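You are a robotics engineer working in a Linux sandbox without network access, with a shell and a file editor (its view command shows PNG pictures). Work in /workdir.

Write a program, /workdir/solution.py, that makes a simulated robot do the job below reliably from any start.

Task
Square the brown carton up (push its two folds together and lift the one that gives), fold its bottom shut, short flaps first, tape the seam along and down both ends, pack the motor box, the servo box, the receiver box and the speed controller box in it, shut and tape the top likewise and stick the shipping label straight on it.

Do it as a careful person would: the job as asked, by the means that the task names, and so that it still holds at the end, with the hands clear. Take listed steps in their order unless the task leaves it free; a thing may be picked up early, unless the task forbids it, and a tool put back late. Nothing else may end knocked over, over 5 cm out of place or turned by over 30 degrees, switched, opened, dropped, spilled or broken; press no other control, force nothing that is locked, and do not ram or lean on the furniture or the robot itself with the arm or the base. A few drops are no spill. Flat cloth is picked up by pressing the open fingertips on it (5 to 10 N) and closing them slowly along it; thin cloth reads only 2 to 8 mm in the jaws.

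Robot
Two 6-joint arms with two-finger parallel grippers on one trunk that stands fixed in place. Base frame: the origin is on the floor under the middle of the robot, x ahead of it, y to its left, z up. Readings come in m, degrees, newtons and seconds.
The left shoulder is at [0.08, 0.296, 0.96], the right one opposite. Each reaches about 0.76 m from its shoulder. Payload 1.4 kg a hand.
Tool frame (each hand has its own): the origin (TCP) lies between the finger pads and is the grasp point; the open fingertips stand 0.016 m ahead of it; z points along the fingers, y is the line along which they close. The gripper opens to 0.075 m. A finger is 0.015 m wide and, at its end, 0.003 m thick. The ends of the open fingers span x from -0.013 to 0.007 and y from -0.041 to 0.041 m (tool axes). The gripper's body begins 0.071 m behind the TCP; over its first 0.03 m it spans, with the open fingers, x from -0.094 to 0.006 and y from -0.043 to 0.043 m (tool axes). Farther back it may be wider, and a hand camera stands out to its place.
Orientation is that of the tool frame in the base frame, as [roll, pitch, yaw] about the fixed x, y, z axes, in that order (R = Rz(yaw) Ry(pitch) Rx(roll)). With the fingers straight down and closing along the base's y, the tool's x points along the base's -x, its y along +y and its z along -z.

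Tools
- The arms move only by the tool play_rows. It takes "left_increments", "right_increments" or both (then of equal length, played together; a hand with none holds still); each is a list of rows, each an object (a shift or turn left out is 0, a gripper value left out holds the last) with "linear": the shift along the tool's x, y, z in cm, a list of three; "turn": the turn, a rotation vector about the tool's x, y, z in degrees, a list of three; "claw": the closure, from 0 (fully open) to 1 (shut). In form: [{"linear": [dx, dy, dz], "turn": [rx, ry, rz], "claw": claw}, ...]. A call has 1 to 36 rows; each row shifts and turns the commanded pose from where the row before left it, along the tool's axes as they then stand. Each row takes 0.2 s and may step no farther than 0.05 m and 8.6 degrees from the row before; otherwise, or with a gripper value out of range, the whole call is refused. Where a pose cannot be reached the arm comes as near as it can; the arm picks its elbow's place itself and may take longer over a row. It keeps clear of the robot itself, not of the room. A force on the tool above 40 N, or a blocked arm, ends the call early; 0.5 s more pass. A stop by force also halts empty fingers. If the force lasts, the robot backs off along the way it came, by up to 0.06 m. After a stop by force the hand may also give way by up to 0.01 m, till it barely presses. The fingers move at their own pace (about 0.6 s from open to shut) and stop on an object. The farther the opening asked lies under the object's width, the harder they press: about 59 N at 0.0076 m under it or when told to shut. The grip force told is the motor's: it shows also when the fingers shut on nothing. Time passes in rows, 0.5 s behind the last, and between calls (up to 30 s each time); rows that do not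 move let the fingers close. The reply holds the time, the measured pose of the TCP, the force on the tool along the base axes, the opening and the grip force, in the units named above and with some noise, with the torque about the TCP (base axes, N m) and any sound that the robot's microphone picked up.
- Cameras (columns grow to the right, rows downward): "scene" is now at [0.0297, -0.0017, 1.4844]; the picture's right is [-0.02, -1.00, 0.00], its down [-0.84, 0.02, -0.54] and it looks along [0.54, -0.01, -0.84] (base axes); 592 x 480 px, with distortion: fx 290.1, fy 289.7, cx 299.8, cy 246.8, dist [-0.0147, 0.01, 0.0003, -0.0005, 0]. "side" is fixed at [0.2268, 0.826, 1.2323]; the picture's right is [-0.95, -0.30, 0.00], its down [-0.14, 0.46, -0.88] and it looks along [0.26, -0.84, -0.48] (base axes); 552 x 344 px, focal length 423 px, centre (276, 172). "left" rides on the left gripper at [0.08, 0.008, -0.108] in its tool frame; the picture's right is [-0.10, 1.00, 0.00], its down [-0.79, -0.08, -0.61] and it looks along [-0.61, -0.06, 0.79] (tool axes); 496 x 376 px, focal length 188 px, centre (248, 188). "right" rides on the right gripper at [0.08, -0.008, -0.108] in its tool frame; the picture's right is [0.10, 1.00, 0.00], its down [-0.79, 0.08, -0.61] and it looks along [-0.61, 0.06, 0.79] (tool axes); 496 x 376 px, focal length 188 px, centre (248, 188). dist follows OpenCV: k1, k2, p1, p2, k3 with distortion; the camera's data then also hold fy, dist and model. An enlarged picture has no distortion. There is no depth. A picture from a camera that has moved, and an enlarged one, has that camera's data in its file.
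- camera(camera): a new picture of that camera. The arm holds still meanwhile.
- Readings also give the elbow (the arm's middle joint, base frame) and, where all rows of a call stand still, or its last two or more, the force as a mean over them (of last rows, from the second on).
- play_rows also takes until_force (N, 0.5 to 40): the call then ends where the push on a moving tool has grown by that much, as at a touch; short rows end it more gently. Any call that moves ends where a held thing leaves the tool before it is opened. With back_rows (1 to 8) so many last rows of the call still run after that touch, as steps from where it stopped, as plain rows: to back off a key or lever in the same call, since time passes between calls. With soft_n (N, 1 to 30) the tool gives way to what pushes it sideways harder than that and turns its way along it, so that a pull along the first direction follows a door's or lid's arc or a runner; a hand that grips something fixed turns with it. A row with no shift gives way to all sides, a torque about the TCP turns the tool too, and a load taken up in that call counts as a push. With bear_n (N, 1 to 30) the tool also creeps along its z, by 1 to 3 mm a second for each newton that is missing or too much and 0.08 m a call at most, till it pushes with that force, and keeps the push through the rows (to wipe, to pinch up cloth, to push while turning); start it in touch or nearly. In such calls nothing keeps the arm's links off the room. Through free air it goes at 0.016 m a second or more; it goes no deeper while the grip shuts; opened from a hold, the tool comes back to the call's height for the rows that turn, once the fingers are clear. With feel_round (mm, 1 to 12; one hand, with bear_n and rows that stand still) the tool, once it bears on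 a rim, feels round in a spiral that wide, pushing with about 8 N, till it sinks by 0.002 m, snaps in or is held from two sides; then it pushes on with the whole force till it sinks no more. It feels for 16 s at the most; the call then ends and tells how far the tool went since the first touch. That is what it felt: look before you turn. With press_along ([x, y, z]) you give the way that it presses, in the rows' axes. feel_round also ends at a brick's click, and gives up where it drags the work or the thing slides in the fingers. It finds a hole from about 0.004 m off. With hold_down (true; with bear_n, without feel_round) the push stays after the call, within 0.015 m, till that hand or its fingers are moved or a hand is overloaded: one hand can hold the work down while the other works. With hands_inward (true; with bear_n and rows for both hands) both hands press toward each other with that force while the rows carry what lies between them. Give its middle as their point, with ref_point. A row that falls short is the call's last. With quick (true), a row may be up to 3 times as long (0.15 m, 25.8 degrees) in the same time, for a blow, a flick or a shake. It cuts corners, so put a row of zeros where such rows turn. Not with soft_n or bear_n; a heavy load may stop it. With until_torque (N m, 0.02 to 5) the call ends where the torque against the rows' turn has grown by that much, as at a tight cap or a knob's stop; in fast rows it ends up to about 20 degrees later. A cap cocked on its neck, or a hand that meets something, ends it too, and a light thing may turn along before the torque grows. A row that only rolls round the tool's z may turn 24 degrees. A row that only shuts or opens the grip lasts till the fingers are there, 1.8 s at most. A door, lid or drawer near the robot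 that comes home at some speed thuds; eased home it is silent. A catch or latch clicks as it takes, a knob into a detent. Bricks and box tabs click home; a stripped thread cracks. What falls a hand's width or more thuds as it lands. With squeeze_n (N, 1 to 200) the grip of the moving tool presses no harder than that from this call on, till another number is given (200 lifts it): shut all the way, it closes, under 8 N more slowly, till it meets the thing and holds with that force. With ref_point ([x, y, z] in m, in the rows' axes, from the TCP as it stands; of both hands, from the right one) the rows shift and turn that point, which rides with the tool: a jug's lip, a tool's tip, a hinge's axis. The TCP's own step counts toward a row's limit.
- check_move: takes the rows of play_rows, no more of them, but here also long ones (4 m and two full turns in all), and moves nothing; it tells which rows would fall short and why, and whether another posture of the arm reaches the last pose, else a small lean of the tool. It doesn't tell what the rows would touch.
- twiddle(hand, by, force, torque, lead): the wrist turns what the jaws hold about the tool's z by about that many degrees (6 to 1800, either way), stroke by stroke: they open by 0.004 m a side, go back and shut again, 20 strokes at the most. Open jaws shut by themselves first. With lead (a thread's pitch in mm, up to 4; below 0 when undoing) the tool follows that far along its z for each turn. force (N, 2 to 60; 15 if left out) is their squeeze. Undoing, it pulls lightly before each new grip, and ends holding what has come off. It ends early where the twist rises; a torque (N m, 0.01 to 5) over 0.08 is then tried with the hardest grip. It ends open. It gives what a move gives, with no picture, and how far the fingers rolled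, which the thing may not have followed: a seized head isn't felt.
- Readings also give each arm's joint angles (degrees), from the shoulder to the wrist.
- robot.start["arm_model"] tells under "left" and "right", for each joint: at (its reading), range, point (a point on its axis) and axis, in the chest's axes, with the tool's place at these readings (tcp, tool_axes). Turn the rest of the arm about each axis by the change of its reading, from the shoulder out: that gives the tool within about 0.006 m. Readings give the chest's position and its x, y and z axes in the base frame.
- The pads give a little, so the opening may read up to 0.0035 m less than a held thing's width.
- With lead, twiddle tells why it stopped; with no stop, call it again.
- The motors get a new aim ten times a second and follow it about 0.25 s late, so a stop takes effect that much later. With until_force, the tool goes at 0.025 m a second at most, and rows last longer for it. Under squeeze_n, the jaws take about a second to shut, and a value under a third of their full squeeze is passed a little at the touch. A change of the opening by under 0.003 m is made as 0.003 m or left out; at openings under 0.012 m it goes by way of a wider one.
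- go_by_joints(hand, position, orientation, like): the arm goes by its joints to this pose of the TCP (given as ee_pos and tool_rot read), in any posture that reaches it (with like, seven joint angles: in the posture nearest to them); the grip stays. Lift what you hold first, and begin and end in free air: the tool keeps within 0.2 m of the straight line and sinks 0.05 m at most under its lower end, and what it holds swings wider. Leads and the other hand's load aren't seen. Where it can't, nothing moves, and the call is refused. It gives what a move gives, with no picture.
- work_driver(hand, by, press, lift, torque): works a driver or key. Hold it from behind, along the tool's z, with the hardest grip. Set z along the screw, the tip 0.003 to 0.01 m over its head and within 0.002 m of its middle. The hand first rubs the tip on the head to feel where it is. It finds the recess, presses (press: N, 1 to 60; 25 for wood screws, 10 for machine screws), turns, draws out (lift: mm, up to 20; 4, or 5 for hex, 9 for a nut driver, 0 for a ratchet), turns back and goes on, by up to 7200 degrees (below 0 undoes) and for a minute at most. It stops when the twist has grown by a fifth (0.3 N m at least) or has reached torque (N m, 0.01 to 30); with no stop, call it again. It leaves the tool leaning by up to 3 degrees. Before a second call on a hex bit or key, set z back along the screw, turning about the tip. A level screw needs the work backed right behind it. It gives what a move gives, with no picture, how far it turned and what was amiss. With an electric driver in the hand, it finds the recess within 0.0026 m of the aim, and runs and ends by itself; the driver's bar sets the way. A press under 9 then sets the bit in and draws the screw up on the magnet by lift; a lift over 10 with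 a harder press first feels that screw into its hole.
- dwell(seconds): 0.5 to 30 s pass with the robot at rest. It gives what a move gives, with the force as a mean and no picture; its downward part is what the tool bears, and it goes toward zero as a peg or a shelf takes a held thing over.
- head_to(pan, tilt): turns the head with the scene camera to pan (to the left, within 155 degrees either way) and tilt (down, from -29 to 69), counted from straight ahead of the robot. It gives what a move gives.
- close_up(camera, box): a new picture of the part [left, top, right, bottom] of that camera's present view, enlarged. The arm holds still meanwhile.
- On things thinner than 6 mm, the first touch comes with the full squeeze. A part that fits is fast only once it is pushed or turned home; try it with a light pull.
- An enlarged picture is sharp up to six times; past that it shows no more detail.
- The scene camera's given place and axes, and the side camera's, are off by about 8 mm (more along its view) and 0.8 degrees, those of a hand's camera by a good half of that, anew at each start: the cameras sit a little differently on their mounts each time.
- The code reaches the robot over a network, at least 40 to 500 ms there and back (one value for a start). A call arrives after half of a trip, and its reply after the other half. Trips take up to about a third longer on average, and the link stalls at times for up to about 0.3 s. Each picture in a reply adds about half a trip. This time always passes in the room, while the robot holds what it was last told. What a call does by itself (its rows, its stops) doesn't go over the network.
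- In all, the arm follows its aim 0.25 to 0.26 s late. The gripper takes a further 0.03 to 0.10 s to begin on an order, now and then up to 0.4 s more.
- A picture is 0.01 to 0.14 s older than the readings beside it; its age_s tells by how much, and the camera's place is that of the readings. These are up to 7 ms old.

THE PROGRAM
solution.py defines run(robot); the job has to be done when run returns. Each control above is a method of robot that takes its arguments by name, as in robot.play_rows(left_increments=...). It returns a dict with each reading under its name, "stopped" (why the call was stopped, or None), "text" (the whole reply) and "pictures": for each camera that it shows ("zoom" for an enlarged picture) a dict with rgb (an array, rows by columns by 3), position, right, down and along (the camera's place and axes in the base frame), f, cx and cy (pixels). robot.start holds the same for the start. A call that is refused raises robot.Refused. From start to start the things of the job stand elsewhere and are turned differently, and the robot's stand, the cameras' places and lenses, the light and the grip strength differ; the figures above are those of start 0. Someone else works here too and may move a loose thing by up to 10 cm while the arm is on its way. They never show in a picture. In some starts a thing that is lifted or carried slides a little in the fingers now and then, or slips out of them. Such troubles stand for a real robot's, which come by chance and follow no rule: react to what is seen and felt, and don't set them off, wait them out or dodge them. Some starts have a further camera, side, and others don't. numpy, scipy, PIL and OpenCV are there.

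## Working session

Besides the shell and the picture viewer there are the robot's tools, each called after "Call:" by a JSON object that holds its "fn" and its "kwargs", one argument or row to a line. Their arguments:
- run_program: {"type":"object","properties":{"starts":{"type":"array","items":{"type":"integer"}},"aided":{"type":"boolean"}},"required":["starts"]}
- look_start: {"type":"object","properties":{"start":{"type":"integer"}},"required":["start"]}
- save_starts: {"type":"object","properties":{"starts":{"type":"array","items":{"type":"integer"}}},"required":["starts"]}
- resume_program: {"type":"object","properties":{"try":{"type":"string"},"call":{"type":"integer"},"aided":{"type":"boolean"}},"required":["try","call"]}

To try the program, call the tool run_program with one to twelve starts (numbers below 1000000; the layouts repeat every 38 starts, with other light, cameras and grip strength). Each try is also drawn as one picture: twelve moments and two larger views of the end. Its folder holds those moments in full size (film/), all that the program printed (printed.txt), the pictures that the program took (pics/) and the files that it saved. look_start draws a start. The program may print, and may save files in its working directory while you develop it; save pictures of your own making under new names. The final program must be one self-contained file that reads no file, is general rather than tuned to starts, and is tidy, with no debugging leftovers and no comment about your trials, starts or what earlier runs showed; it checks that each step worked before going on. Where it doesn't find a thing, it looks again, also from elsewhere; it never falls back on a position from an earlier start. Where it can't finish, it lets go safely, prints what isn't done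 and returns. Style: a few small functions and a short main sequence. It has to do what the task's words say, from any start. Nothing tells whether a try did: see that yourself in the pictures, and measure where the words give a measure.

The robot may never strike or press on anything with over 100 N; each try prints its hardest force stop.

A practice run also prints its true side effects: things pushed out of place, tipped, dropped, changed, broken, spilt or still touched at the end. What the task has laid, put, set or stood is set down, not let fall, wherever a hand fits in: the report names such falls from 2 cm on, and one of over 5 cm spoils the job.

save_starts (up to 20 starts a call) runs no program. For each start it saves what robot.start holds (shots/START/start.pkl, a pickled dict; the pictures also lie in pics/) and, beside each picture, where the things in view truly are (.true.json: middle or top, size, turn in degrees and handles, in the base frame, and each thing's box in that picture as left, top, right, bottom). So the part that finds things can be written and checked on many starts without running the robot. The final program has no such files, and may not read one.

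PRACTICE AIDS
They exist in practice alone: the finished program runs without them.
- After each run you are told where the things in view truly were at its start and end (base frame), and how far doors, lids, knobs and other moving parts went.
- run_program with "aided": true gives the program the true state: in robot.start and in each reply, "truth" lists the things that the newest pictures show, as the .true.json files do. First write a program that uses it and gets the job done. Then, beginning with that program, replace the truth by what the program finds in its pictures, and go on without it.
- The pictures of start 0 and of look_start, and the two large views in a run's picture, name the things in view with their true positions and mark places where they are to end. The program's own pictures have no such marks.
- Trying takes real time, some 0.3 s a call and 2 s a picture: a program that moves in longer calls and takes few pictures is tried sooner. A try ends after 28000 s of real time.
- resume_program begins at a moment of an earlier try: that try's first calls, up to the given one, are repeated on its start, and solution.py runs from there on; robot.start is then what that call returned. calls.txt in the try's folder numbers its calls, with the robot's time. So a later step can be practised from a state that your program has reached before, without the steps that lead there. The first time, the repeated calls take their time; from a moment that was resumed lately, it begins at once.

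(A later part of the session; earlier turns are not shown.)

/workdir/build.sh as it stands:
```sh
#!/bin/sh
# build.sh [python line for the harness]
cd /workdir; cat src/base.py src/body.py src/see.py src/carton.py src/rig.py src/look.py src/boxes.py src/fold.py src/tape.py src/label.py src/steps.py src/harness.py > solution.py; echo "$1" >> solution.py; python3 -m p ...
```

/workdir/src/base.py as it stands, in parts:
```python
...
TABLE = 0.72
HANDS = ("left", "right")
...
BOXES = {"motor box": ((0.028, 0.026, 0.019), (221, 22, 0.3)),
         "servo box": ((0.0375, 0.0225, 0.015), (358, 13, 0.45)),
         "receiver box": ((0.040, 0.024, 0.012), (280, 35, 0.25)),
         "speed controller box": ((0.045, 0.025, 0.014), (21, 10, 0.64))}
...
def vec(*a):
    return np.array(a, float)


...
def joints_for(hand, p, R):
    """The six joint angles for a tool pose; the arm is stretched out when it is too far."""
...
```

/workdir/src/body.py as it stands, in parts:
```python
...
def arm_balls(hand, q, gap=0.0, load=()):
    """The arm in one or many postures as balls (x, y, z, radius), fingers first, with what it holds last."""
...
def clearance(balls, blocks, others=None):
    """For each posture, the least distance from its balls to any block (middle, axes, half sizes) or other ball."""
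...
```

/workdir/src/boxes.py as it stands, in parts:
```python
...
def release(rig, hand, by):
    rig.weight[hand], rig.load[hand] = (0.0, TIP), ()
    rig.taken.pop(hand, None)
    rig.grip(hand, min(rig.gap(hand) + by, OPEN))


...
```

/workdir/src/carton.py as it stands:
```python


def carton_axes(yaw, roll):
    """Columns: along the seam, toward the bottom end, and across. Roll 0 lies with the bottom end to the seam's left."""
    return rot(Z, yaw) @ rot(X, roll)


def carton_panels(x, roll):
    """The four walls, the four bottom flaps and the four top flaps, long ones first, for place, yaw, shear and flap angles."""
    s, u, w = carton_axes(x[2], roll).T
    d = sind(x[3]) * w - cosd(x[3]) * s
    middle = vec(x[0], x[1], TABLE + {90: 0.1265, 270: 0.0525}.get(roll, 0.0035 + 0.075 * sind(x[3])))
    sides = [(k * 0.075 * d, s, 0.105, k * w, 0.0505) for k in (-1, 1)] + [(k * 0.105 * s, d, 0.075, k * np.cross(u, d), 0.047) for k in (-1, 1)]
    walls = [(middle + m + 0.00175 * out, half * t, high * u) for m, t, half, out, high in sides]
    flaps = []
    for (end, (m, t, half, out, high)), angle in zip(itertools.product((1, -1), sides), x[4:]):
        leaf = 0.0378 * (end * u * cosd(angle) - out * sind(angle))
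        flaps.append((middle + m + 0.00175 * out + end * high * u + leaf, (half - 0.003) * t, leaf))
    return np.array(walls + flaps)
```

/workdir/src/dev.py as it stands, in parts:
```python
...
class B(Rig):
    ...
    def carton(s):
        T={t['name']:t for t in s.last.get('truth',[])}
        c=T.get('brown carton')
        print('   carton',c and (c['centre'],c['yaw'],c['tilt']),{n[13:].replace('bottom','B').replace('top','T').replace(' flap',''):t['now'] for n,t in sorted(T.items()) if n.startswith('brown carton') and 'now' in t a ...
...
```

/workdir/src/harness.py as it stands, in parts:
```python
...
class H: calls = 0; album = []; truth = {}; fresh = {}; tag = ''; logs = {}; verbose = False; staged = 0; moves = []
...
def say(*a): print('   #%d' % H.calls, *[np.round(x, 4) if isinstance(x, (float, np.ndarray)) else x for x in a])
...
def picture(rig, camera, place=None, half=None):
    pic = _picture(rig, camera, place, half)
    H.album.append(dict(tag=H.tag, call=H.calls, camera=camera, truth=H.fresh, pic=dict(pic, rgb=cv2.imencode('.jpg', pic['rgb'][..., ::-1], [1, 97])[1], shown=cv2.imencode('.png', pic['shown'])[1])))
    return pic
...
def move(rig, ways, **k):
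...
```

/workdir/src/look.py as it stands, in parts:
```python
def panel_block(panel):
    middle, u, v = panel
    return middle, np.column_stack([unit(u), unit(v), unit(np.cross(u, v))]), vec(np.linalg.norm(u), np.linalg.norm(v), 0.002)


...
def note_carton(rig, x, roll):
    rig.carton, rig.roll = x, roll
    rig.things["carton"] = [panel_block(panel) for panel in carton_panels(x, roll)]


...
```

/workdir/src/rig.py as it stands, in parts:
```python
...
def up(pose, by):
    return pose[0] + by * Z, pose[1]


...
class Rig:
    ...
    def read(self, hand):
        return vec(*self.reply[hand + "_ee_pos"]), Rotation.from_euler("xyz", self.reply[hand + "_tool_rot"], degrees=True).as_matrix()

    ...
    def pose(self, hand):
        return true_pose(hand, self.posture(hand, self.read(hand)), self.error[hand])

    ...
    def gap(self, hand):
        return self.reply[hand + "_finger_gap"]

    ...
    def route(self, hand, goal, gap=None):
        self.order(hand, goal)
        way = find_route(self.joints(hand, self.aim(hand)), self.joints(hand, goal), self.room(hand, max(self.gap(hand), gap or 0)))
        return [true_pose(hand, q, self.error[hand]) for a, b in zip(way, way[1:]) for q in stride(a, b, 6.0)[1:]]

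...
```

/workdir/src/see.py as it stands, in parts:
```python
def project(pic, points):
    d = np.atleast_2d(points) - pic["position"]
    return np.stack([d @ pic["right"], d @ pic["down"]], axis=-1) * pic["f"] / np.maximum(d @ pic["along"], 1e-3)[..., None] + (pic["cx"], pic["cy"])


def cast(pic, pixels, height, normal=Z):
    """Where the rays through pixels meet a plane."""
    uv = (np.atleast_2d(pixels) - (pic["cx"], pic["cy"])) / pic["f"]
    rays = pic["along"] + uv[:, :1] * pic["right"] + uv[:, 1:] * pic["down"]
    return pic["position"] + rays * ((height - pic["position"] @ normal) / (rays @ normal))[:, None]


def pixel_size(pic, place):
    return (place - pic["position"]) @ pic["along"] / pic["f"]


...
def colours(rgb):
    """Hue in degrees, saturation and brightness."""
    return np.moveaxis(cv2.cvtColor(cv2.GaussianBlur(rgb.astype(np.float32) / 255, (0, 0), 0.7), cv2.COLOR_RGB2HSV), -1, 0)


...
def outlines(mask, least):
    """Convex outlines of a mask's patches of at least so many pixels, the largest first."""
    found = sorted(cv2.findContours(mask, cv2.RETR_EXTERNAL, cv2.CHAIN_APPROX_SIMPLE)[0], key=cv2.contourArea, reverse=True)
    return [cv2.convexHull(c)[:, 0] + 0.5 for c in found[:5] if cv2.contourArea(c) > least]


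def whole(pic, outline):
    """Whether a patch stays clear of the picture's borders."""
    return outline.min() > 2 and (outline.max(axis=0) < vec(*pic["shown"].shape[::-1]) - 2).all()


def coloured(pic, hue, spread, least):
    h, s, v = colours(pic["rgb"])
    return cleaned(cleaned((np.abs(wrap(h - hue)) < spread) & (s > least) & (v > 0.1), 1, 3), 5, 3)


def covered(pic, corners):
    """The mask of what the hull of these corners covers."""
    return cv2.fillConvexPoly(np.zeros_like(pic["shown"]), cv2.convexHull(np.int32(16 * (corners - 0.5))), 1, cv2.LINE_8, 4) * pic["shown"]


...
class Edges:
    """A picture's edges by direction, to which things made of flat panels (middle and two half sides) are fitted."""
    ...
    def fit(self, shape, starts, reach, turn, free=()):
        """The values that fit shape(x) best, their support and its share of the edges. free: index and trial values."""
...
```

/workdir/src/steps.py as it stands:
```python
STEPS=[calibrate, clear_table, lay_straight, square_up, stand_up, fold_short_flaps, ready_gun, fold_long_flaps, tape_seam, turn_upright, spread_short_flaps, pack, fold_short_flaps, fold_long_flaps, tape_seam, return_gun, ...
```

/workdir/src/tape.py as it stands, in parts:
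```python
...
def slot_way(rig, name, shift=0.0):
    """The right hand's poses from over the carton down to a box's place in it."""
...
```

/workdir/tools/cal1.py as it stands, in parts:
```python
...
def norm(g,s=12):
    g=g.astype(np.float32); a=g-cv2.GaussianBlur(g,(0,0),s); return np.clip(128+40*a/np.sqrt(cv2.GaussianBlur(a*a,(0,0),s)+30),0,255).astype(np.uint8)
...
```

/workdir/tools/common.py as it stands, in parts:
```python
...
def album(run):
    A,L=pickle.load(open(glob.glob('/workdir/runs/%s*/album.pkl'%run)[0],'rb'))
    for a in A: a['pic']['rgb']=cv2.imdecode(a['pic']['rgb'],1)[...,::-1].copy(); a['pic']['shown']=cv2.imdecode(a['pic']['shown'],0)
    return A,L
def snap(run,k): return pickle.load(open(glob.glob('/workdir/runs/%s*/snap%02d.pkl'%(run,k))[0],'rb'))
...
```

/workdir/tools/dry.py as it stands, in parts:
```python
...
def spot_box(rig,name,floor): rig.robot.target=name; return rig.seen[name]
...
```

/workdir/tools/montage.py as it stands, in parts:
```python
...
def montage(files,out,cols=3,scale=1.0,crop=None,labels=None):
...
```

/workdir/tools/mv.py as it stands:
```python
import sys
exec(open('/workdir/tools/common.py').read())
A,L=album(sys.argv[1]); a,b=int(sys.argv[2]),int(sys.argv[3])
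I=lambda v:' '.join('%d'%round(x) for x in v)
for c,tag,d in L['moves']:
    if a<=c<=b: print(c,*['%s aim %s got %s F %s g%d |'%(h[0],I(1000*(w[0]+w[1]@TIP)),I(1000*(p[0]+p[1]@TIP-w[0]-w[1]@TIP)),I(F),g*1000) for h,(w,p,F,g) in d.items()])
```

View /workdir/v/b.png

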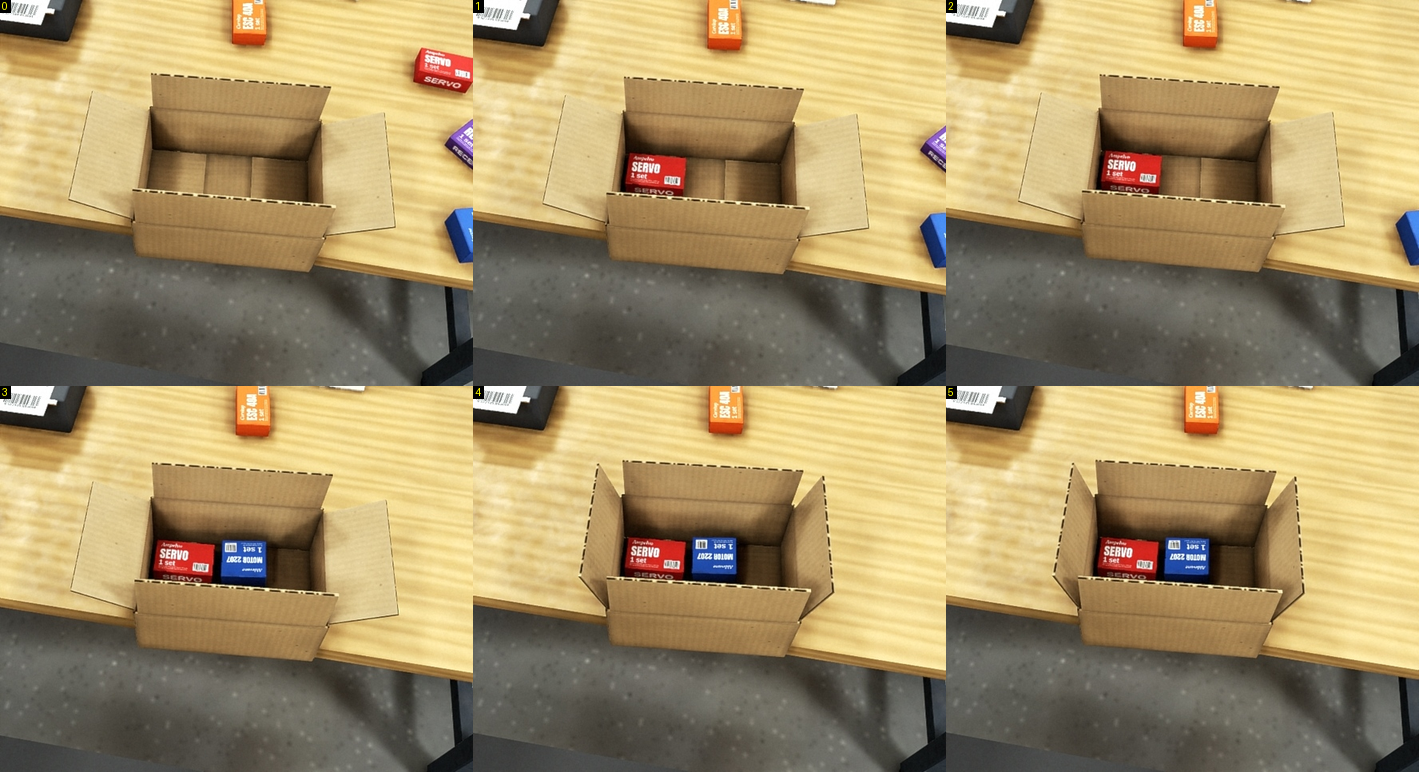

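```bash
cd /workdir && python3 tools/mv.py 090_start22 366 384; python3 tools/mv.py 090_start15 378 395; sed -n '/== 11/,/== 12/p' runs/090_start22/printed.txt runs/090_start15/printed.txt| cut -c1-200; cat > /tmp/a.py <<'E'
exec(open('/workdir/tools/common.py').read())
for r,c in (('090_start32',359),('090_start32',363),('090_start15',390),('090_start22',379)):
    A,L=album(r); S=snap(r,11)['rig']
    m=[m for m in L['moves'] if m[0]==c][0]; pose=m[2]['right'][1]
    a=[a for a in A if a['call']>c and 'brown carton' in a['truth']][0]; t=a['truth']['brown carton']
    x=S['carton'].copy(); x[2]=t['yaw']+180; x[:2]+= (vec(*t['centre'])-carton_panels(x,270)[0,0])[:2]; x[3]=90
    q=joints_for('right',*pose); B=arm_balls('right',q,0.044)[0]
    print(r,c,x.round(3),pose[0],q.round())
    for k,p in enumerate(carton_panels(x,270)):
        d=[clearance(b[None],[panel_block(p)]) for b in B]; j=int(np.argmin(d))
        if d[j]<0.015: print('  panel',k,p[0].round(3),'ball',j,((B[j,:3]-pose[0])@pose[1]).round(3),B[j,3],round(1000*d[j]))
E
python3 /tmp/a.py
```

```text
368 r aim 413 -266 799 got 2 2 -1 F 0 1 3 g71 |
371 r aim 412 -269 769 got 3 2 0 F 0 0 3 g71 |
372 r aim 409 -271 769 got 5 1 0 F 0 0 2 g71 |
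373 r aim 409 -271 729 got 5 2 -1 F 0 0 3 g71 |
374 r aim 409 -271 729 got 4 2 -1 F 4 0 2 g47 |
375 r aim 412 -269 789 got 3 2 -2 F 2 0 -3 g46 |
376 r aim 380 12 934 got 3 1 -2 F -7 -6 -3 g46 |
377 r aim 356 -25 784 got 3 -1 -3 F 5 5 -2 g46 |
378 r aim 356 -25 784 got 2 -1 -3 F 4 3 -1 g46 |
379 r aim 351 -26 740 got 3 0 0 F 0 0 2 g46 |
380 r aim 351 -26 741 got 3 1 0 F -2 -2 1 g57 |
381 r aim 380 12 934 got 1 0 -3 F -5 -2 -2 g57 |
382 r aim 380 12 934 got 2 1 -3 F 0 0 -2 g57 |
379 r aim 376 -369 799 got 2 0 3 F -1 0 2 g71 |
382 r aim 377 -368 769 got 1 1 3 F -1 -1 4 g71 |
383 r aim 376 -368 766 got 1 1 2 F 0 -1 1 g71 |
384 r aim 376 -368 726 got 1 1 2 F 0 1 1 g71 |
385 r aim 376 -368 726 got 1 1 1 F 1 0 2 g45 |
386 r aim 377 -368 789 got 0 0 1 F -1 1 -3 g45 |
387 r aim 381 15 934 got 0 2 2 F -7 -7 -3 g45 |
388 r aim 355 -22 784 got 0 2 0 F -5 -6 1 g45 |
389 r aim 355 -22 784 got 1 2 0 F -3 -2 0 g45 |
390 r aim 351 -22 740 got 1 1 1 F 0 -2 2 g45 |
391 r aim 351 -23 741 got 0 1 0 F 3 2 -1 g56 |
392 r aim 381 15 934 got 2 2 0 F -4 -3 -2 g56 |
393 r aim 381 15 934 got 2 2 0 F 0 0 -1 g56 |
== 11 spread_short_flaps done: call 332, clock 942, cpu 9
   #341 carton r270 383 -3 93 92 | -63 -57 s0.13 err -1 0 0 1 ?
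   #342 note servo box [ 0.5456 -0.3021  0.735 ] [-3.  4.  0.] 1
   #365 carton r270 381 -2 94 92 | -60 -57 s0.11 err -1 -1 0 1 ?
   #389 carton r270 381 4 94 92 | -63 -57 s0.11 err 0 1 0 1 ?
== 12 pack done: call 408, clock 1105, cpu 15
== 11 spread_short_flaps done: call 342, clock 894, cpu 8
   #352 carton r270 382 1 90 90 | -57 -57 s0.13 err -1 0 0 -1 ?
   #376 carton r270 381 1 92 92 | -57 -57 s0.12 err 0 -2 0 1 ?
   #401 carton r270 379 2 91 90 | -57 -57 s0.12 err 0 0 0 -1 ?
== 12 pack done: call 420, clock 1062, cpu 15
090_start32 359 [  0.405  -0.001  95.     90.     90.     90.     90.     87.      0.      0.    -60.    -60.   ] [ 0.3784 -0.0169  0.786 ] [ 44.  54.  71.  59.  84. -50.]
  panel 1 [ 0.328 -0.007  0.772] ball 8 [-0.005  0.025 -0.008] 0.01 13
  panel 9 [ 0.328 -0.007  0.861] ball 16 [-0.011  0.028 -0.086] 0.017 12
090_start32 363 [  0.405  -0.001  95.     90.     90.     90.     90.     87.      0.      0.    -60.    -60.   ] [ 0.3796 -0.011   0.7816] [ 44.  55.  69.  59.  84. -50.]
  panel 9 [ 0.328 -0.007  0.861] ball 16 [-0.011  0.028 -0.086] 0.017 14
090_start15 390 [  0.379   0.004  92.     90.     90.     90.     87.     78.      0.      0.    -60.    -57.   ] [ 0.3534 -0.0211  0.7567] [ 45.  52.  81.  50.  83. -47.]
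  panel 1 [0.303 0.001 0.772] ball 8 [-0.005  0.025 -0.008] 0.01 14
  panel 4 [0.418 0.005 0.722] ball 0 [-0.003 -0.024  0.01 ] 0.006 15
  panel 5 [0.34  0.003 0.722] ball 0 [-0.003 -0.024  0.01 ] 0.006 14
  panel 8 [0.456 0.007 0.861] ball 29 [-0.087 -0.045 -0.166] 0.038 4
  panel 9 [0.303 0.001 0.861] ball 16 [-0.011  0.028 -0.086] 0.017 14
090_start22 379 [  0.381   0.005  93.     90.     90.     90.     90.     90.      0.      0.    -60.    -57.   ] [ 0.3564 -0.0252  0.7559] [ 45.  52.  81.  50.  84. -49.]
  panel 1 [0.305 0.001 0.772] ball 8 [-0.005  0.025 -0.008] 0.01 14
  panel 4 [0.42  0.007 0.722] ball 0 [-0.003 -0.024  0.01 ] 0.006 14
  panel 5 [0.342 0.003 0.722] ball 0 [-0.003 -0.024  0.01 ] 0.006 13
  panel 6 [ 0.385 -0.064  0.725] ball 0 [-0.003 -0.024  0.01 ] 0.006 11
  panel 8 [0.458 0.009 0.861] ball 29 [-0.085 -0.047 -0.166] 0.038 3
  panel 9 [0.305 0.001 0.861] ball 22 [-0.077  0.028 -0.086] 0.017 13
  panel 10 [ 0.389 -0.135  0.838] ball 28 [ 0.088  0.    -0.118] 0.02 14
```

```bash
cd /workdir && cat > /tmp/a.py <<'E'
exec(open('/workdir/tools/common.py').read())
ims=[]
for r in ('090_start32','090_start15','090_start22'):
    A,L=album(r)
    for a in A:
        if 'fit' in a and a['roll']==270 and a['tag'] in('spread_short_flaps','pack','fold_short_flaps'):
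            x=a['fit']; E=Edges(a['pic'],vec(*x[:2],0.77))
            y,sc,sh=E.fit(lambda x:carton_panels(x,270),[x],0.006,1,[(8,np.arange(-21,30,1.5)),(9,np.arange(-21,30,1.5))])
            print(r,a['call'],a['tag'],y[[0,1,2,3,8,9,10,11]].round(3),round(sh,3))
E
python3 /tmp/a.py
```

```text
090_start32 288 spread_short_flaps [ 0.402  0.    93.631 90.     0.     7.5    0.     0.   ] 0.124
090_start32 291 spread_short_flaps [ 0.402  0.001 93.542 90.     0.     7.5    0.     0.   ] 0.099
090_start32 297 spread_short_flaps [  0.402   0.003  93.253  90.      0.      7.5   -60.    -60.   ] 0.14
090_start32 306 pack [  0.401   0.002  93.743  90.      0.      9.    -60.    -63.   ] 0.134
090_start32 345 pack [  0.404   0.006  93.862  90.      0.      7.5   -60.    -57.   ] 0.128
090_start32 373 pack [  0.404   0.004  94.264  90.      0.      7.5   -57.    -63.   ] 0.13
090_start32 394 fold_short_flaps [  0.409   0.005  94.521  92.      3.      4.5   -57.    -63.   ] 0.123
090_start32 397 fold_short_flaps [  0.405   0.004  95.742  92.      1.5     6.    -57.    -63.   ] 0.116
090_start32 404 fold_short_flaps [  0.405   0.006  95.015  90.      0.      7.5   -15.    -18.   ] 0.121
090_start32 407 fold_short_flaps [  0.406   0.006  94.836  90.      0.      7.5   -15.    -18.   ] 0.135
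090_start32 415 fold_short_flaps [  0.405   0.008  94.714  90.      0.      7.5   -15.    -15.   ] 0.124
090_start32 418 fold_short_flaps [  0.405   0.008  95.061  90.      0.      7.5   -15.    -15.   ] 0.132
090_start32 426 fold_short_flaps [  0.405   0.01   94.399  90.      0.      7.5   -15.    -15.   ] 0.117
090_start15 333 spread_short_flaps [ 0.381  0.001 90.994 92.    -7.5    4.5    0.     0.   ] 0.131
090_start15 336 spread_short_flaps [ 0.38   0.    90.229 92.    -1.5    6.     0.     0.   ] 0.1
090_start15 342 spread_short_flaps [  0.381   0.     91.855  92.     -6.      4.5   -60.    -57.   ] 0.138
090_start15 352 pack [  0.382   0.001  90.73   90.      1.5     4.5   -57.    -57.   ] 0.15
090_start15 376 pack [  0.382   0.001  91.312  92.      0.      4.5   -57.    -57.   ] 0.142
090_start15 401 pack [  0.38    0.002  91.757  90.      1.5     4.5   -57.    -57.   ] 0.149
090_start15 423 fold_short_flaps [  0.38    0.002  92.482  92.     -6.      4.5   -57.    -57.   ] 0.133
090_start15 426 fold_short_flaps [  0.38    0.002  92.11   92.      0.      4.5   -57.    -57.   ] 0.142
090_start15 434 fold_short_flaps [ 0.377  0.003 93.655 92.    -1.5    6.    84.    72.   ] 0.134
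090_start15 440 fold_short_flaps [ 0.377  0.003 93.714 92.    -1.5    6.    84.    72.   ] 0.075
090_start15 448 fold_short_flaps [ 0.377  0.002 92.999 90.    -1.5    6.    78.    84.   ] 0.138
090_start22 323 spread_short_flaps [ 0.38   0.001 91.326 92.    -7.5    6.     0.     0.   ] 0.113
090_start22 326 spread_short_flaps [ 0.38  -0.001 90.743 92.    -3.     6.     0.     0.   ] 0.093
090_start22 332 spread_short_flaps [  0.382  -0.004  93.023  92.     -1.5     4.5   -60.    -57.   ] 0.141
090_start22 341 pack [  0.382  -0.003  93.096  92.     -1.5     4.5   -63.    -57.   ] 0.146
090_start22 365 pack [  0.381  -0.002  93.333  92.     -1.5     4.5   -60.    -57.   ] 0.13
090_start22 389 pack [  0.381   0.004  93.856  92.     -1.5     4.5   -63.    -57.   ] 0.13
090_start22 410 fold_short_flaps [  0.382   0.003  94.21   92.      0.      6.    -60.    -57.   ] 0.13
090_start22 413 fold_short_flaps [  0.382   0.003  94.394  92.     -1.5     6.    -60.    -57.   ] 0.126
090_start22 421 fold_short_flaps [ 0.378  0.002 94.402 90.    -3.     4.5   78.    84.   ] 0.147
```

```bash
cd /workdir && cat > /tmp/a.py <<'E'
exec(open('/workdir/tools/common.py').read())
A,L=album('090_start22')
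ims=[Image.fromarray(a['pic']['rgb']) for a in A if a['call'] in (366,367,369,370,384,389)]
montage(ims,'/workdir/v/b.png',3,0.8)
for m in L['moves']:
    if 368<=m[0]<=381: print(m[0],m[2]['right'][1][0].round(3),m[2]['right'][1][1][:,0].round(2),m[2]['right'][1][1][:,2].round(2))
for a in A:
    if a['call'] in (366,367,369,370,384,389): print(a['call'],a['truth'].get('receiver box'))
E
python3 /tmp/a.py; sed -n 366,385p runs/090_start22/calls.txt | cut -c1-150
```

```text
368 [ 0.416 -0.265  0.814] [-0.83 -0.56 -0.05] [ 0.04  0.03 -1.  ]
371 [ 0.415 -0.268  0.785] [-0.83 -0.55 -0.05] [ 0.04  0.02 -1.  ]
372 [ 0.414 -0.27   0.784] [-0.84 -0.55 -0.05] [ 0.04  0.02 -1.  ]
373 [ 0.413 -0.269  0.744] [-0.84 -0.55 -0.05] [ 0.04  0.02 -1.  ]
374 [ 0.413 -0.269  0.743] [-0.84 -0.55 -0.05] [ 0.04  0.03 -1.  ]
375 [ 0.415 -0.267  0.803] [-0.84 -0.55 -0.04] [ 0.04  0.02 -1.  ]
376 [0.383 0.009 0.946] [ 0.06 -0.95 -0.31] [-0.02  0.31 -0.95]
377 [ 0.36  -0.026  0.797] [ 0.06 -1.   -0.04] [-0.1   0.03 -0.99]
378 [ 0.36  -0.027  0.797] [ 0.06 -1.   -0.04] [-0.11  0.03 -0.99]
379 [ 0.356 -0.025  0.756] [ 0.06 -1.   -0.04] [-0.12  0.03 -0.99]
380 [ 0.356 -0.025  0.755] [ 0.06 -1.   -0.04] [-0.12  0.03 -0.99]
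381 [0.382 0.008 0.945] [ 0.06 -0.95 -0.3 ] [-0.02  0.3  -0.95]
366 {'name': 'receiver box', 'centre': [0.392, -0.283, 0.732], 'size': [0.08, 0.048, 0.024], 'yaw': -147.0, 'tilt': 0, 'foot_top_z': [0.72, 0.744]}
367 {'name': 'receiver box', 'centre': [0.392, -0.283, 0.732], 'size': [0.08, 0.048, 0.024], 'yaw': -147.0, 'tilt': 0, 'foot_top_z': [0.72, 0.744]}
369 {'name': 'receiver box', 'centre': [0.392, -0.283, 0.732], 'size': [0.08, 0.048, 0.024], 'yaw': -147.0, 'tilt': 0, 'foot_top_z': [0.72, 0.744]}
370 {'name': 'receiver box', 'centre': [0.392, -0.283, 0.732], 'size': [0.08, 0.048, 0.024], 'yaw': -147.0, 'tilt': 0, 'foot_top_z': [0.72, 0.744]}
384 {'name': 'receiver box', 'centre': [0.356, 0.001, 0.739], 'size': [0.08, 0.048, 0.024], 'yaw': -91.0, 'tilt': 0, 'foot_top_z': [0.727, 0.751]}
389 {'name': 'receiver box', 'centre': [0.356, 0.001, 0.739], 'size': [0.08, 0.048, 0.024], 'yaw': -91.0, 'tilt': 0, 'foot_top_z': [0.727, 0.751]}
366 1021.9 s close_up
367 1022.8 s close_up
368 1029.0 s play_rows
369 1029.3 s camera
370 1029.9 s close_up
371 1031.5 s play_rows
372 1032.6 s play_rows
373 1034.3 s play_rows
374 1036.3 s play_rows
375 1038.0 s play_rows
376 1042.6 s play_rows
377 1046.3 s play_rows
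378 1047.4 s play_rows
379 1050.1 s play_rows
380 1051.3 s play_rows
381 1054.4 s play_rows
382 1055.5 s play_rows
383 1055.9 s camera
384 1056.5 s close_up
385 1058.1 s play_rows
```

View /workdir/v/b.png

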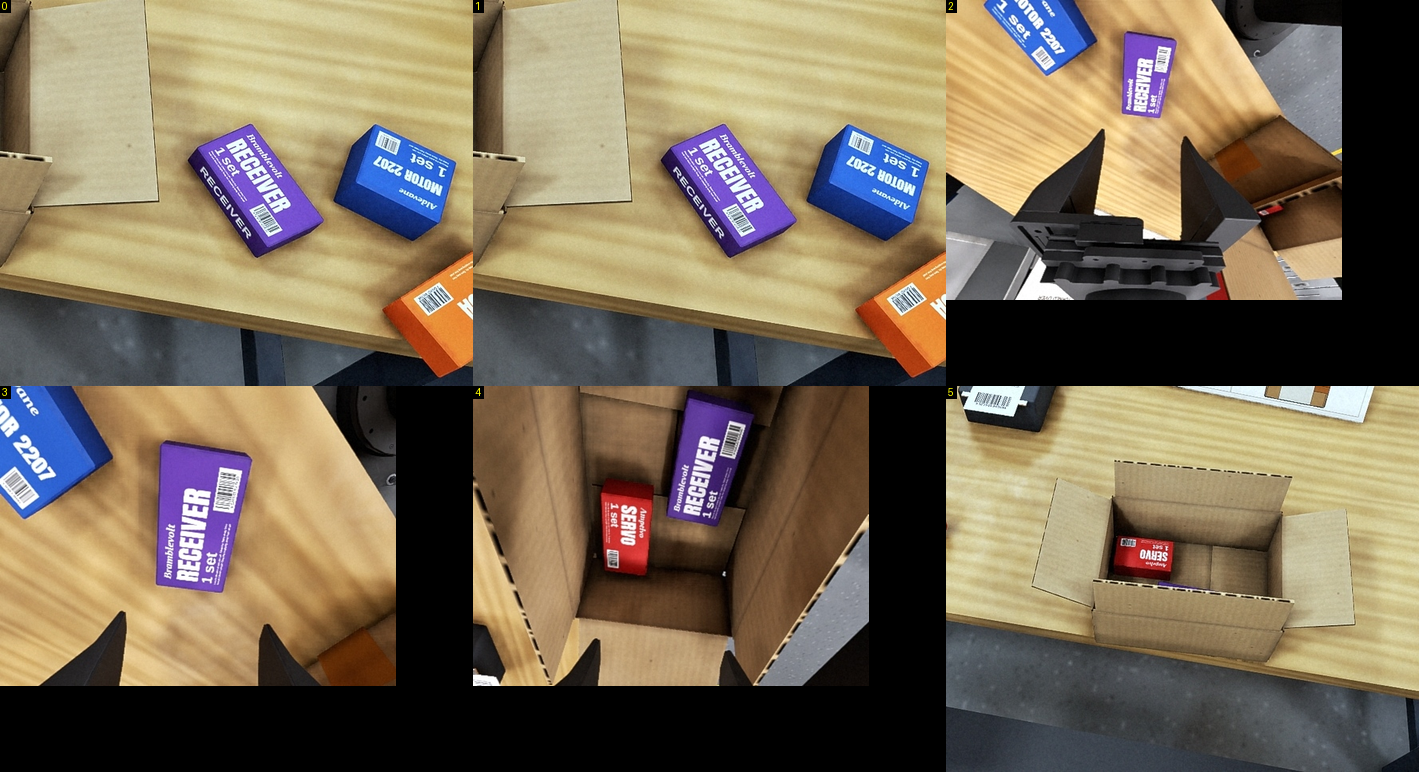

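```bash
cd /workdir && cat > /tmp/t3.py <<'E'
RESUME=(90,22,11)
def trial(rig):
    rig.sent = {h: rig.read(h) for h in HANDS}
    name='receiver box'
    rig.things.pop(name); rig.things.pop('servo box')
    note_carton(rig, np.r_[0.381,-0.002,94,92,rig.carton[4:]], 270)
    def look(k):
        rig.picture('right'); t=H.fresh.get(name); p,R=rig.pose('right')
        say(k, t and (1000*(vec(*t['centre'])-p)@R).round(), t and (t['yaw'],t['tilt']), rig.gap('right'))
    look('lifted')
    way = slot_way(rig, name)
    for k,w in enumerate(way):
        rig.move({'right':[w]}, step=0.015); look(k)
    release(rig,'right',0.011); look('released')
    for k,w in enumerate(way[-2::-1]):
        rig.move({'right':[w]}, step=0.025); look(-k)
STEPS[11]=trial; LAST=12
E
./build.sh "$(cat /tmp/t3.py)"
```

```text
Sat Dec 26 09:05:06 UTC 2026
```

Call:
{"fn": "resume_program", "kwargs": {
  "try": "090_start22",
  "call": 376,
  "aided": true
}}

```text
start 22: the program ran to its end; ended at 1065 s after 21 calls; force stops 0; side effects: none; picture: runs/098_start22/film.png
truly, at the start (base frame, m): motor box middle [0.41, -0.378, 0.739], turned 68.0 degrees; brown carton inside top [0.457, 0.159, 0.798], turned -98.0 degrees; servo box middle [0.549, -0.306, 0.735], turned 40.0 degrees; receiver box middle [0.392, -0.283, 0.732], turned -147.0 degrees; speed controller box middle [0.395, -0.175, 0.734], turned -170.0 degrees; shipping label middle [0.639, 0.317, 0.795], turned -92.0 degrees; brown carton right bottom flap middle [0.392, -0.014, 0.724], turned to -0.0 degrees (shut 90.0, open 0.0); brown carton back bottom flap middle [0.392, 0.017, 0.731], turned to 0.0 degrees (shut 90.0, open 0.0); brown carton right wall middle [0.476, -0.025, 0.724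], turned to 2.0 degrees (shut 90.0, open 0.0); brown carton back wall middle [0.48, 0.005, 0.731], turned to 178.0 degrees (shut 90.0, open 0.0); brown carton right top flap middle [0.561, -0.037, 0.724], turned to -0.0 degrees (shut 90.0, open 0.0); brown carton back top flap middle [0.568, -0.007, 0.731], turned to 0.0 degrees (shut 90.0, open 0.0); brown carton front bottom flap middle [0.413, 0.165, 0.722], turned to 0.0 degrees (shut 90.0, open 0.0); brown carton left bottom flap middle [0.421, 0.195, 0.728], turned to 0.0 degrees (shut 90.0, open 0.0); red tape gun middle [0.571, 0.482, 0.749], turned 8.0 degrees; brown carton left wall middle [0.505, 0.183, 0.728], turned to 2.0 degrees (shut 90.0, open 0.0)
truly, at the end (base frame, m): brown carton middle [0.456, 0.007, 0.772], turned -86.0 degrees; motor box middle [0.41, -0.378, 0.739], turned 68.0 degrees; brown carton inside top [0.379, 0.003, 0.728], turned -86.0 degrees; servo box middle [0.411, 0.065, 0.742], turned 93.0 degrees; receiver box middle [0.351, 0.001, 0.739], turned -89.0 degrees; speed controller box middle [0.331, -0.416, 0.734], turned 127.0 degrees; shipping label middle [0.639, 0.317, 0.795], turned -92.0 degrees; brown carton back top flap middle [0.303, 0.001, 0.861], turned to 1.2 degrees (shut 90.0, open 0.0); brown carton front top flap middle [0.456, 0.007, 0.861], turned to -0.5 degrees (shut 90.0, open 0.0); brown carton left top flap middle [0.371, 0.144, 0.838], turned to -59.7 degrees (shut 90.0, open 0.0); brown carton right top flap middle [0.387, -0.137, 0.836], turned to -63.4 degrees (shut 90.0, open 0.0); brown carton back wall middle [0.302, 0.001, 0.772], turned to 89.0 degrees (shut 90.0, open 0.0); brown carton left wall middle [0.372, 0.111, 0.772], turned to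 91.0 degrees (shut 90.0, open 0.0); brown carton right wall middle [0.385, -0.103, 0.772], turned to 91.0 degrees (shut 90.0, open 0.0); brown carton back bottom flap middle [0.34, 0.003, 0.722], turned to 90.0 degrees (shut 90.0, open 0.0); brown carton front bottom flap middle [0.417, 0.005, 0.722], turned to 90.2 degrees (shut 90.0, open 0.0)
truly, parts that move: brown carton right bottom flap turns from 90 (shut) to 0 (open) degrees: -0 at the start, -0 to 146.3 on the way, 89.9 at the end; brown carton back bottom flap turns from 90 (shut) to 0 (open) degrees: 0 at the start, -1.4 to 90.3 on the way, 90 at the end; brown carton right wall turns from 90 (shut) to 0 (open) degrees: 2 at the start, 2 to 135 on the way, 91 at the end; brown carton back wall turns from 90 (shut) to 0 (open) degrees: 178 at the start, 45 to 178 on the way, 89 at the end; brown carton right top flap turns from 90 (shut) to 0 (open) degrees: -0 at the start, -110.7 to -0 on the way, -63.4 at the end; brown carton back top flap turns from 90 (shut) to 0 (open) degrees: 0 at the start, 0 to 3.1 on the way, 1.2 at the end; brown carton front bottom flap turns from 90 (shut) to 0 (open) degrees: 0 at the start, -1.5 to 90.3 on the way, 90.2 at the end; brown carton left bottom flap turns from 90 (shut) to 0 (open) degrees: 0 at the start, 0 to 146.2 on the way, 89.9 at the end
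   #333 lifted [-26.   1.  14.] (-91.0, 14) 0.0467
   #335 0 [-26.   1.  14.] (-90.0, 14) 0.0467
   #337 1 [-25.  -1.  13.] (-90.0, 3) 0.0467
   #339 2 [-25.  -2.  14.] (-90.0, 1) 0.0467
   #341 3 [-26.  -1.  15.] (-90.0, 5) 0.0467
   #343 4 [-26.  -3.  13.] (-90.0, 6) 0.0467
   #345 released [-26.  -1.  19.] (-90.0, 0) 0.0578
   #347 0 [-25.  -0.  61.] (-89.0, 0) 0.0578
   #349 -1 [13. 30. 89.] (-89.0, 0) 0.0578
   #351 -2 [ 24.  30. 133.] (-89.0, 0) 0.0578
   #353 -3 [ 67.  28. 198.] (-89.0, 0) 0.0578
== 12 trial done: call 353, clock 1063, cpu 0
```

```bash
cd /workdir && cat > /tmp/t3.py <<'E'
RESUME=(90,22,11)
def trial(rig):
    rig.sent = {h: rig.read(h) for h in HANDS}
    name='receiver box'
    rig.things.pop(name); rig.things.pop('servo box')
    note_carton(rig, np.r_[0.381,-0.002,94,92,rig.carton[4:]], 270)
    def look(k):
        rig.picture('right'); t=H.fresh.get(name); p,R=rig.pose('right')
        say(k, t and (1000*(vec(*t['centre'])-p)@R).round(), t and (t['yaw'],t['tilt']), rig.gap('right'))
    look('gripped')
    p=rig.pose('right')
    for h in (0.02,0.06,0.1,0.15,0.2):
        rig.move({'right':[up(p,h)]}, step=0.02); look(h)
    way = slot_way(rig, name)
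    for w in rig.route('right',way[0])[::2]:
        rig.move({'right':[w]}, step=0.045); look('on')
STEPS[11]=trial; LAST=12
E
./build.sh "$(cat /tmp/t3.py)"
```

```text
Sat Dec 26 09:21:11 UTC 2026
```

Call:
{"fn": "resume_program", "kwargs": {
  "try": "090_start22",
  "call": 374,
  "aided": true
}}

```text
start 22: the program ran to its end; ended at 1055 s after 19 calls; force stops 0; side effects: spares radio is still touched; picture: runs/099_start22/film.png
truly, at the start (base frame, m): motor box middle [0.41, -0.378, 0.739], turned 68.0 degrees; brown carton inside top [0.457, 0.159, 0.798], turned -98.0 degrees; servo box middle [0.549, -0.306, 0.735], turned 40.0 degrees; receiver box middle [0.392, -0.283, 0.732], turned -147.0 degrees; speed controller box middle [0.395, -0.175, 0.734], turned -170.0 degrees; shipping label middle [0.639, 0.317, 0.795], turned -92.0 degrees; brown carton right bottom flap middle [0.392, -0.014, 0.724], turned to -0.0 degrees (shut 90.0, open 0.0); brown carton back bottom flap middle [0.392, 0.017, 0.731], turned to 0.0 degrees (shut 90.0, open 0.0); brown carton right wall middle [0.476, -0.025, 0.724], turned to 2.0 degrees (shut 90.0, open 0.0); brown carton back wall middle [0.48, 0.005, 0.731], turned to 178.0 degrees (shut 90.0, open 0.0); brown carton right top flap middle [0.561, -0.037, 0.724], turned to -0.0 degrees (shut 90.0, open 0.0); brown carton back top flap middle [0.568, -0.007, 0.731], turned to 0.0 degrees (shut 90.0, open 0.0); brown carton front bottom flap middle [0.413, 0.165, 0.722], turned to 0.0 degrees (shut 90.0, open 0.0); brown carton left bottom flap middle [0.421, 0.195, 0.728], turned to 0.0 degrees (shut 90.0, open 0.0); red tape gun middle [0.571, 0.482, 0.749], turned 8.0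 degrees; brown carton left wall middle [0.505, 0.183, 0.728], turned to 2.0 degrees (shut 90.0, open 0.0)
truly, at the end (base frame, m): brown carton middle [0.458, 0.006, 0.772], turned -87.0 degrees; motor box middle [0.41, -0.378, 0.739], turned 68.0 degrees; brown carton inside top [0.381, 0.002, 0.728], turned -87.0 degrees; servo box middle [0.414, 0.065, 0.742], turned 92.0 degrees; receiver box middle [0.381, 0.035, 0.941], turned -90.0 degrees; speed controller box middle [0.331, -0.416, 0.734], turned 127.0 degrees; shipping label middle [0.639, 0.317, 0.795], turned -92.0 degrees; brown carton back top flap middle [0.305, 0.001, 0.861], turned to 1.2 degrees (shut 90.0, open 0.0); brown carton front top flap middle [0.458, 0.006, 0.861], turned to -0.5 degrees (shut 90.0, open 0.0); brown carton left top flap middle [0.374, 0.143, 0.838], turned to -59.7 degrees (shut 90.0, open 0.0); brown carton right top flap middle [0.388, -0.137, 0.836], turned to -63.5 degrees (shut 90.0, open 0.0); brown carton back wall middle [0.304, 0.001, 0.772], turned to 89.0 degrees (shut 90.0, open 0.0); brown carton left wall middle [0.375, 0.11, 0.772], turned to 91.0 degrees (shut 90.0, open 0.0); brown carton right wall middle [0.387, -0.103, 0.772], turned to 91.0 degrees (shut 90.0, open 0.0); brown carton front bottom flap middle [0.42, 0.004, 0.722], turned to 90.2 degrees (shut 90.0, open 0.0); brown carton back bottom flap middle [0.342, 0.003, 0.722], turned to 90.0 degrees (shut 90.0, open 0.0)
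truly, parts that move: brown carton right bottom flap turns from 90 (shut) to 0 (open) degrees: -0 at the start, -0 to 146.3 on the way, 89.9 at the end; brown carton back bottom flap turns from 90 (shut) to 0 (open) degrees: 0 at the start, -1.4 to 90.3 on the way, 90 at the end; brown carton right wall turns from 90 (shut) to 0 (open) degrees: 2 at the start, 2 to 135 on the way, 91 at the end; brown carton back wall turns from 90 (shut) to 0 (open) degrees: 178 at the start, 45 to 178 on the way, 89 at the end; brown carton right top flap turns from 90 (shut) to 0 (open) degrees: -0 at the start, -110.7 to -0 on the way, -63.5 at the end; brown carton back top flap turns from 90 (shut) to 0 (open) degrees: 0 at the start, 0 to 3.1 on the way, 1.2 at the end; brown carton front bottom flap turns from 90 (shut) to 0 (open) degrees: 0 at the start, -1.5 to 90.3 on the way, 90.2 at the end; brown carton left bottom flap turns from 90 (shut) to 0 (open) degrees: 0 at the start, 0 to 146.2 on the way, 89.9 at the end
   #333 gripped [-26.  -2.  13.] (-151.0, 0) 0.047
   #335 0.02 [-26.  -1.  13.] (-151.0, 0) 0.0469
   #337 0.06 [-25.  -1.  14.] (-151.0, 0) 0.0469
   #339 0.1 [-25.  -1.  13.] (-151.0, 0) 0.0469
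   #341 0.15 [-24.   0.  14.] (-151.0, 0) 0.0467
   #343 0.2 [-24.   0.  14.] (-151.0, 0) 0.0467
   #345 on [-24.   1.  13.] (-143.0, 2) 0.0467
   #347 on [-25.   1.  13.] (-126.0, 6) 0.0467
   #349 on [-26.   2.  13.] (-108.0, 10) 0.0467
   #351 on [-26.   1.  14.] (-90.0, 14) 0.0467
== 12 trial done: call 351, clock 1054, cpu 0
```

```bash
cd /workdir && cat > /tmp/a.py <<'E'
exec(open('/workdir/tools/common.py').read())
A,L=album('090_start5')
ims=[]
for a in A:
    if a['camera']=='scene' and a['pic']['f']<700 and a['call']>70:
        f=spot_box(a['pic'],'servo box'); t=a['truth'].get('servo box')
        print(a['call'],a['tag'],round(a['pic']['f']),f and f[0],t and t['centre'], t and project(a['pic'],vec(*t['centre'])).round(), a['pic']['rgb'].shape)
        if t and len(ims)<4 and a['call']>100: 
            im=a['pic']['rgb'].copy(); im[a['pic']['shown']==0]//=2; ims.append(Image.fromarray(im))
montage(ims,'/workdir/v/b.png',2,0.8)
E
python3 /tmp/a.py | head -40; cat runs/090_start5/printed.txt | cut -c1-200 | tail -22
```

```text
123 calibrate 319 [ 0.247  -0.1574  0.735 ] [0.253, -0.158, 0.735] [[387. 353.]] (483, 592, 3)
== 1 calibrate done: call 126, clock 214, cpu 31
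   #131 note servo box [0.4564 0.5732 0.735 ] [203. 731.   0.] 26
   #138 note servo box [0.4553 0.5726 0.735 ] [202. 731.   0.] 26
   #153 note motor box [ 0.344 -0.359  0.739] [-167. -146.    0.] -10
   #162 note servo box [0.4742 0.5672 0.735 ] [221. 725.   0.] -17
   #169 note servo box [0.4617 0.57   0.735 ] [209. 728.   0.] -6
once more, since the receiver box has been moved
FAILED in clear_table call 192 File "solution.py", line 1076, in <lambda> | File "solution.py", line 1066, in astray | File "solution.py", line 744, in find | raise Trouble("the %s is not to be seen" 
```

View /workdir/v/b.png

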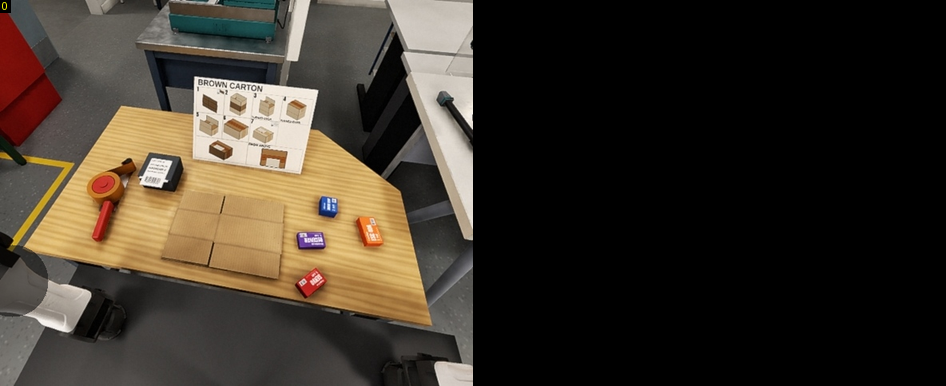

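```bash
cd /workdir && cat > /tmp/a.py <<'E'
exec(open('/workdir/tools/common.py').read())
A,L=album('090_start5')
ims=[]
for a in A:
    if 119<=a['call']<=132:
        pic=a['pic']; t=vec(0.253,-0.158,0.735)
        f=spot_box(pic,'servo box')
        print(a['call'],a['tag'],round(pic['f']),f and f[0], project(pic,t).round(), pic['rgb'].shape)
        if a['call'] in (120,127,128):
            im=pic['rgb'].copy(); im[pic['shown']==0]//=2; ims+=[Image.fromarray(im),Image.fromarray(coloured(pic,*BOXES['servo box'][1])*255).convert('RGB')]
montage(ims,'/workdir/v/b.png',4,0.55)
E
python3 /tmp/a.py | head -40
```

```text
120 calibrate 722 None [[241. 456.]] (483, 592, 3)
121 calibrate 746 None [[510. 503.]] (483, 592, 3)
122 calibrate 774 None [[806. 556.]] (483, 592, 3)
123 calibrate 319 [ 0.247  -0.1574  0.735 ] [[387. 353.]] (483, 592, 3)
124 calibrate 722 None [[241. 456.]] (483, 592, 3)
125 calibrate 746 None [[510. 503.]] (483, 592, 3)
126 calibrate 774 None [[806. 556.]] (483, 592, 3)
127 clear_table 1520 None [[188. 723.]] (483, 592, 3)
128 clear_table 1599 None [[1592.  875.]] (483, 592, 3)
129 clear_table 722 None [[241. 456.]] (483, 592, 3)
130 clear_table 746 None [[510. 503.]] (483, 592, 3)
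131 clear_table 774 [0.4567 0.5733 0.735 ] [[806. 556.]] (483, 592, 3)
132 clear_table 1396 None [[285. 498.]] (483, 592, 3)
```

View /workdir/v/b.png

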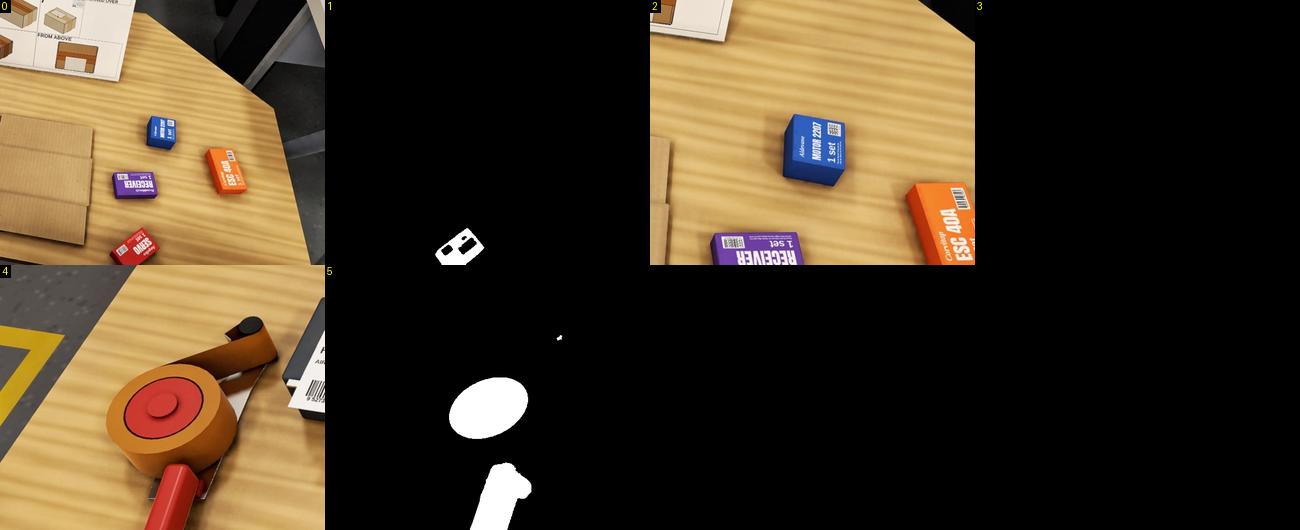

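```bash
cd /workdir && cat > /tmp/a.py <<'E'
exec(open('/workdir/tools/common.py').read())
import os
rows=[]
for r in ['090_start%d'%k for k in (0,5,9,15,22,32)]+['078_start15','084_start0']:
    A,L=album(r)
    for a in A:
        pic=a['pic']
        if a['tag'] not in('calibrate','clear_table','pack') or (a['tag']=='calibrate' and not 600<pic['f']<800) or pic['f']<200: continue
        h,s,v=colours(pic['rgb'])
        for name,(half,col) in BOXES.items():
            mask=coloured(pic,*col); t=a['truth'].get(name)
            for o in outlines(mask,60):
                m=cast(pic,(o.min(0)+o.max(0))/2,TABLE+half[2])[0]
                if not whole(pic,o) or not 0.0012<cv2.contourArea(np.float32(o))*pixel_size(pic,m)**2<0.011: continue
                c=covered(pic,o)>0
                if not c.any(): continue
                ok=bool(t and np.linalg.norm(m[:2]-t['centre'][:2])<0.03)
                rows.append((name,ok,((s<0.35)&(v>0.5))[c].mean(),np.percentile(v[c&(mask>0)],[10,50]) if (c&(mask>0)).any() else [0,0],r,a['call'],m[:2].round(2)))
for name in BOXES:
    for ok in (True,False):
        R=[x for x in rows if x[0]==name and x[1]==ok]
        if R: print(name,ok,len(R),'print',np.percentile([x[2] for x in R],[0,5,50,90,100]).round(3),'v10',np.percentile([x[3][0] for x in R],[0,50,100]).round(2),'v50',np.percentile([x[3][1] for x in R],[0,50,100]).round(2))
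        if not ok: print('    ',[(x[4][4:],x[5],x[6].tolist(),round(x[2],3)) for x in R if x[2]>0.02][:12])
E
python3 /tmp/a.py
```

```text
motor box True 95 print [0.124 0.129 0.161 0.198 0.216] v10 [0.2  0.33 0.49] v50 [0.48 0.76 0.86]
motor box False 1 print [0. 0. 0. 0. 0.] v10 [0.19 0.19 0.19] v50 [0.21 0.21 0.21]
     []
servo box True 92 print [0.129 0.142 0.155 0.19  0.218] v10 [0.16 0.48 0.66] v50 [0.57 0.82 0.95]
servo box False 45 print [0.    0.    0.    0.001 0.001] v10 [0.44 0.57 0.86] v50 [0.66 0.78 0.94]
     []
receiver box True 93 print [0.243 0.244 0.302 0.336 0.389] v10 [0.16 0.31 0.62] v50 [0.5  0.73 0.79]
     []
speed controller box True 83 print [0.062 0.095 0.119 0.181 0.215] v10 [0.41 0.57 0.82] v50 [0.7  0.88 0.99]
speed controller box False 152 print [0.    0.    0.234 0.265 0.29 ] v10 [0.11 0.38 0.68] v50 [0.14 0.49 0.79]
     [('start0', 61, [0.75, 0.07], 0.26), ('start0', 62, [0.75, 0.07], 0.262), ('start0', 62, [0.74, 0.28], 0.254), ('start0', 63, [0.74, 0.28], 0.257), ('start0', 119, [0.75, 0.07], 0.265), ('start0', 120, [0.75, 0.07], 0.265), ('start0', 120, [0.74, 0.28], 0.254), ('start0', 121, [0.74, 0.28], 0.261), ('start5', 61, [0.69, -0.01], 0.252), ('start5', 62, [0.69, -0.01], 0.256), ('start5', 62, [0.69, 0.19], 0.229), ('start5', 63, [0.69, 0.19], 0.234)]
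```

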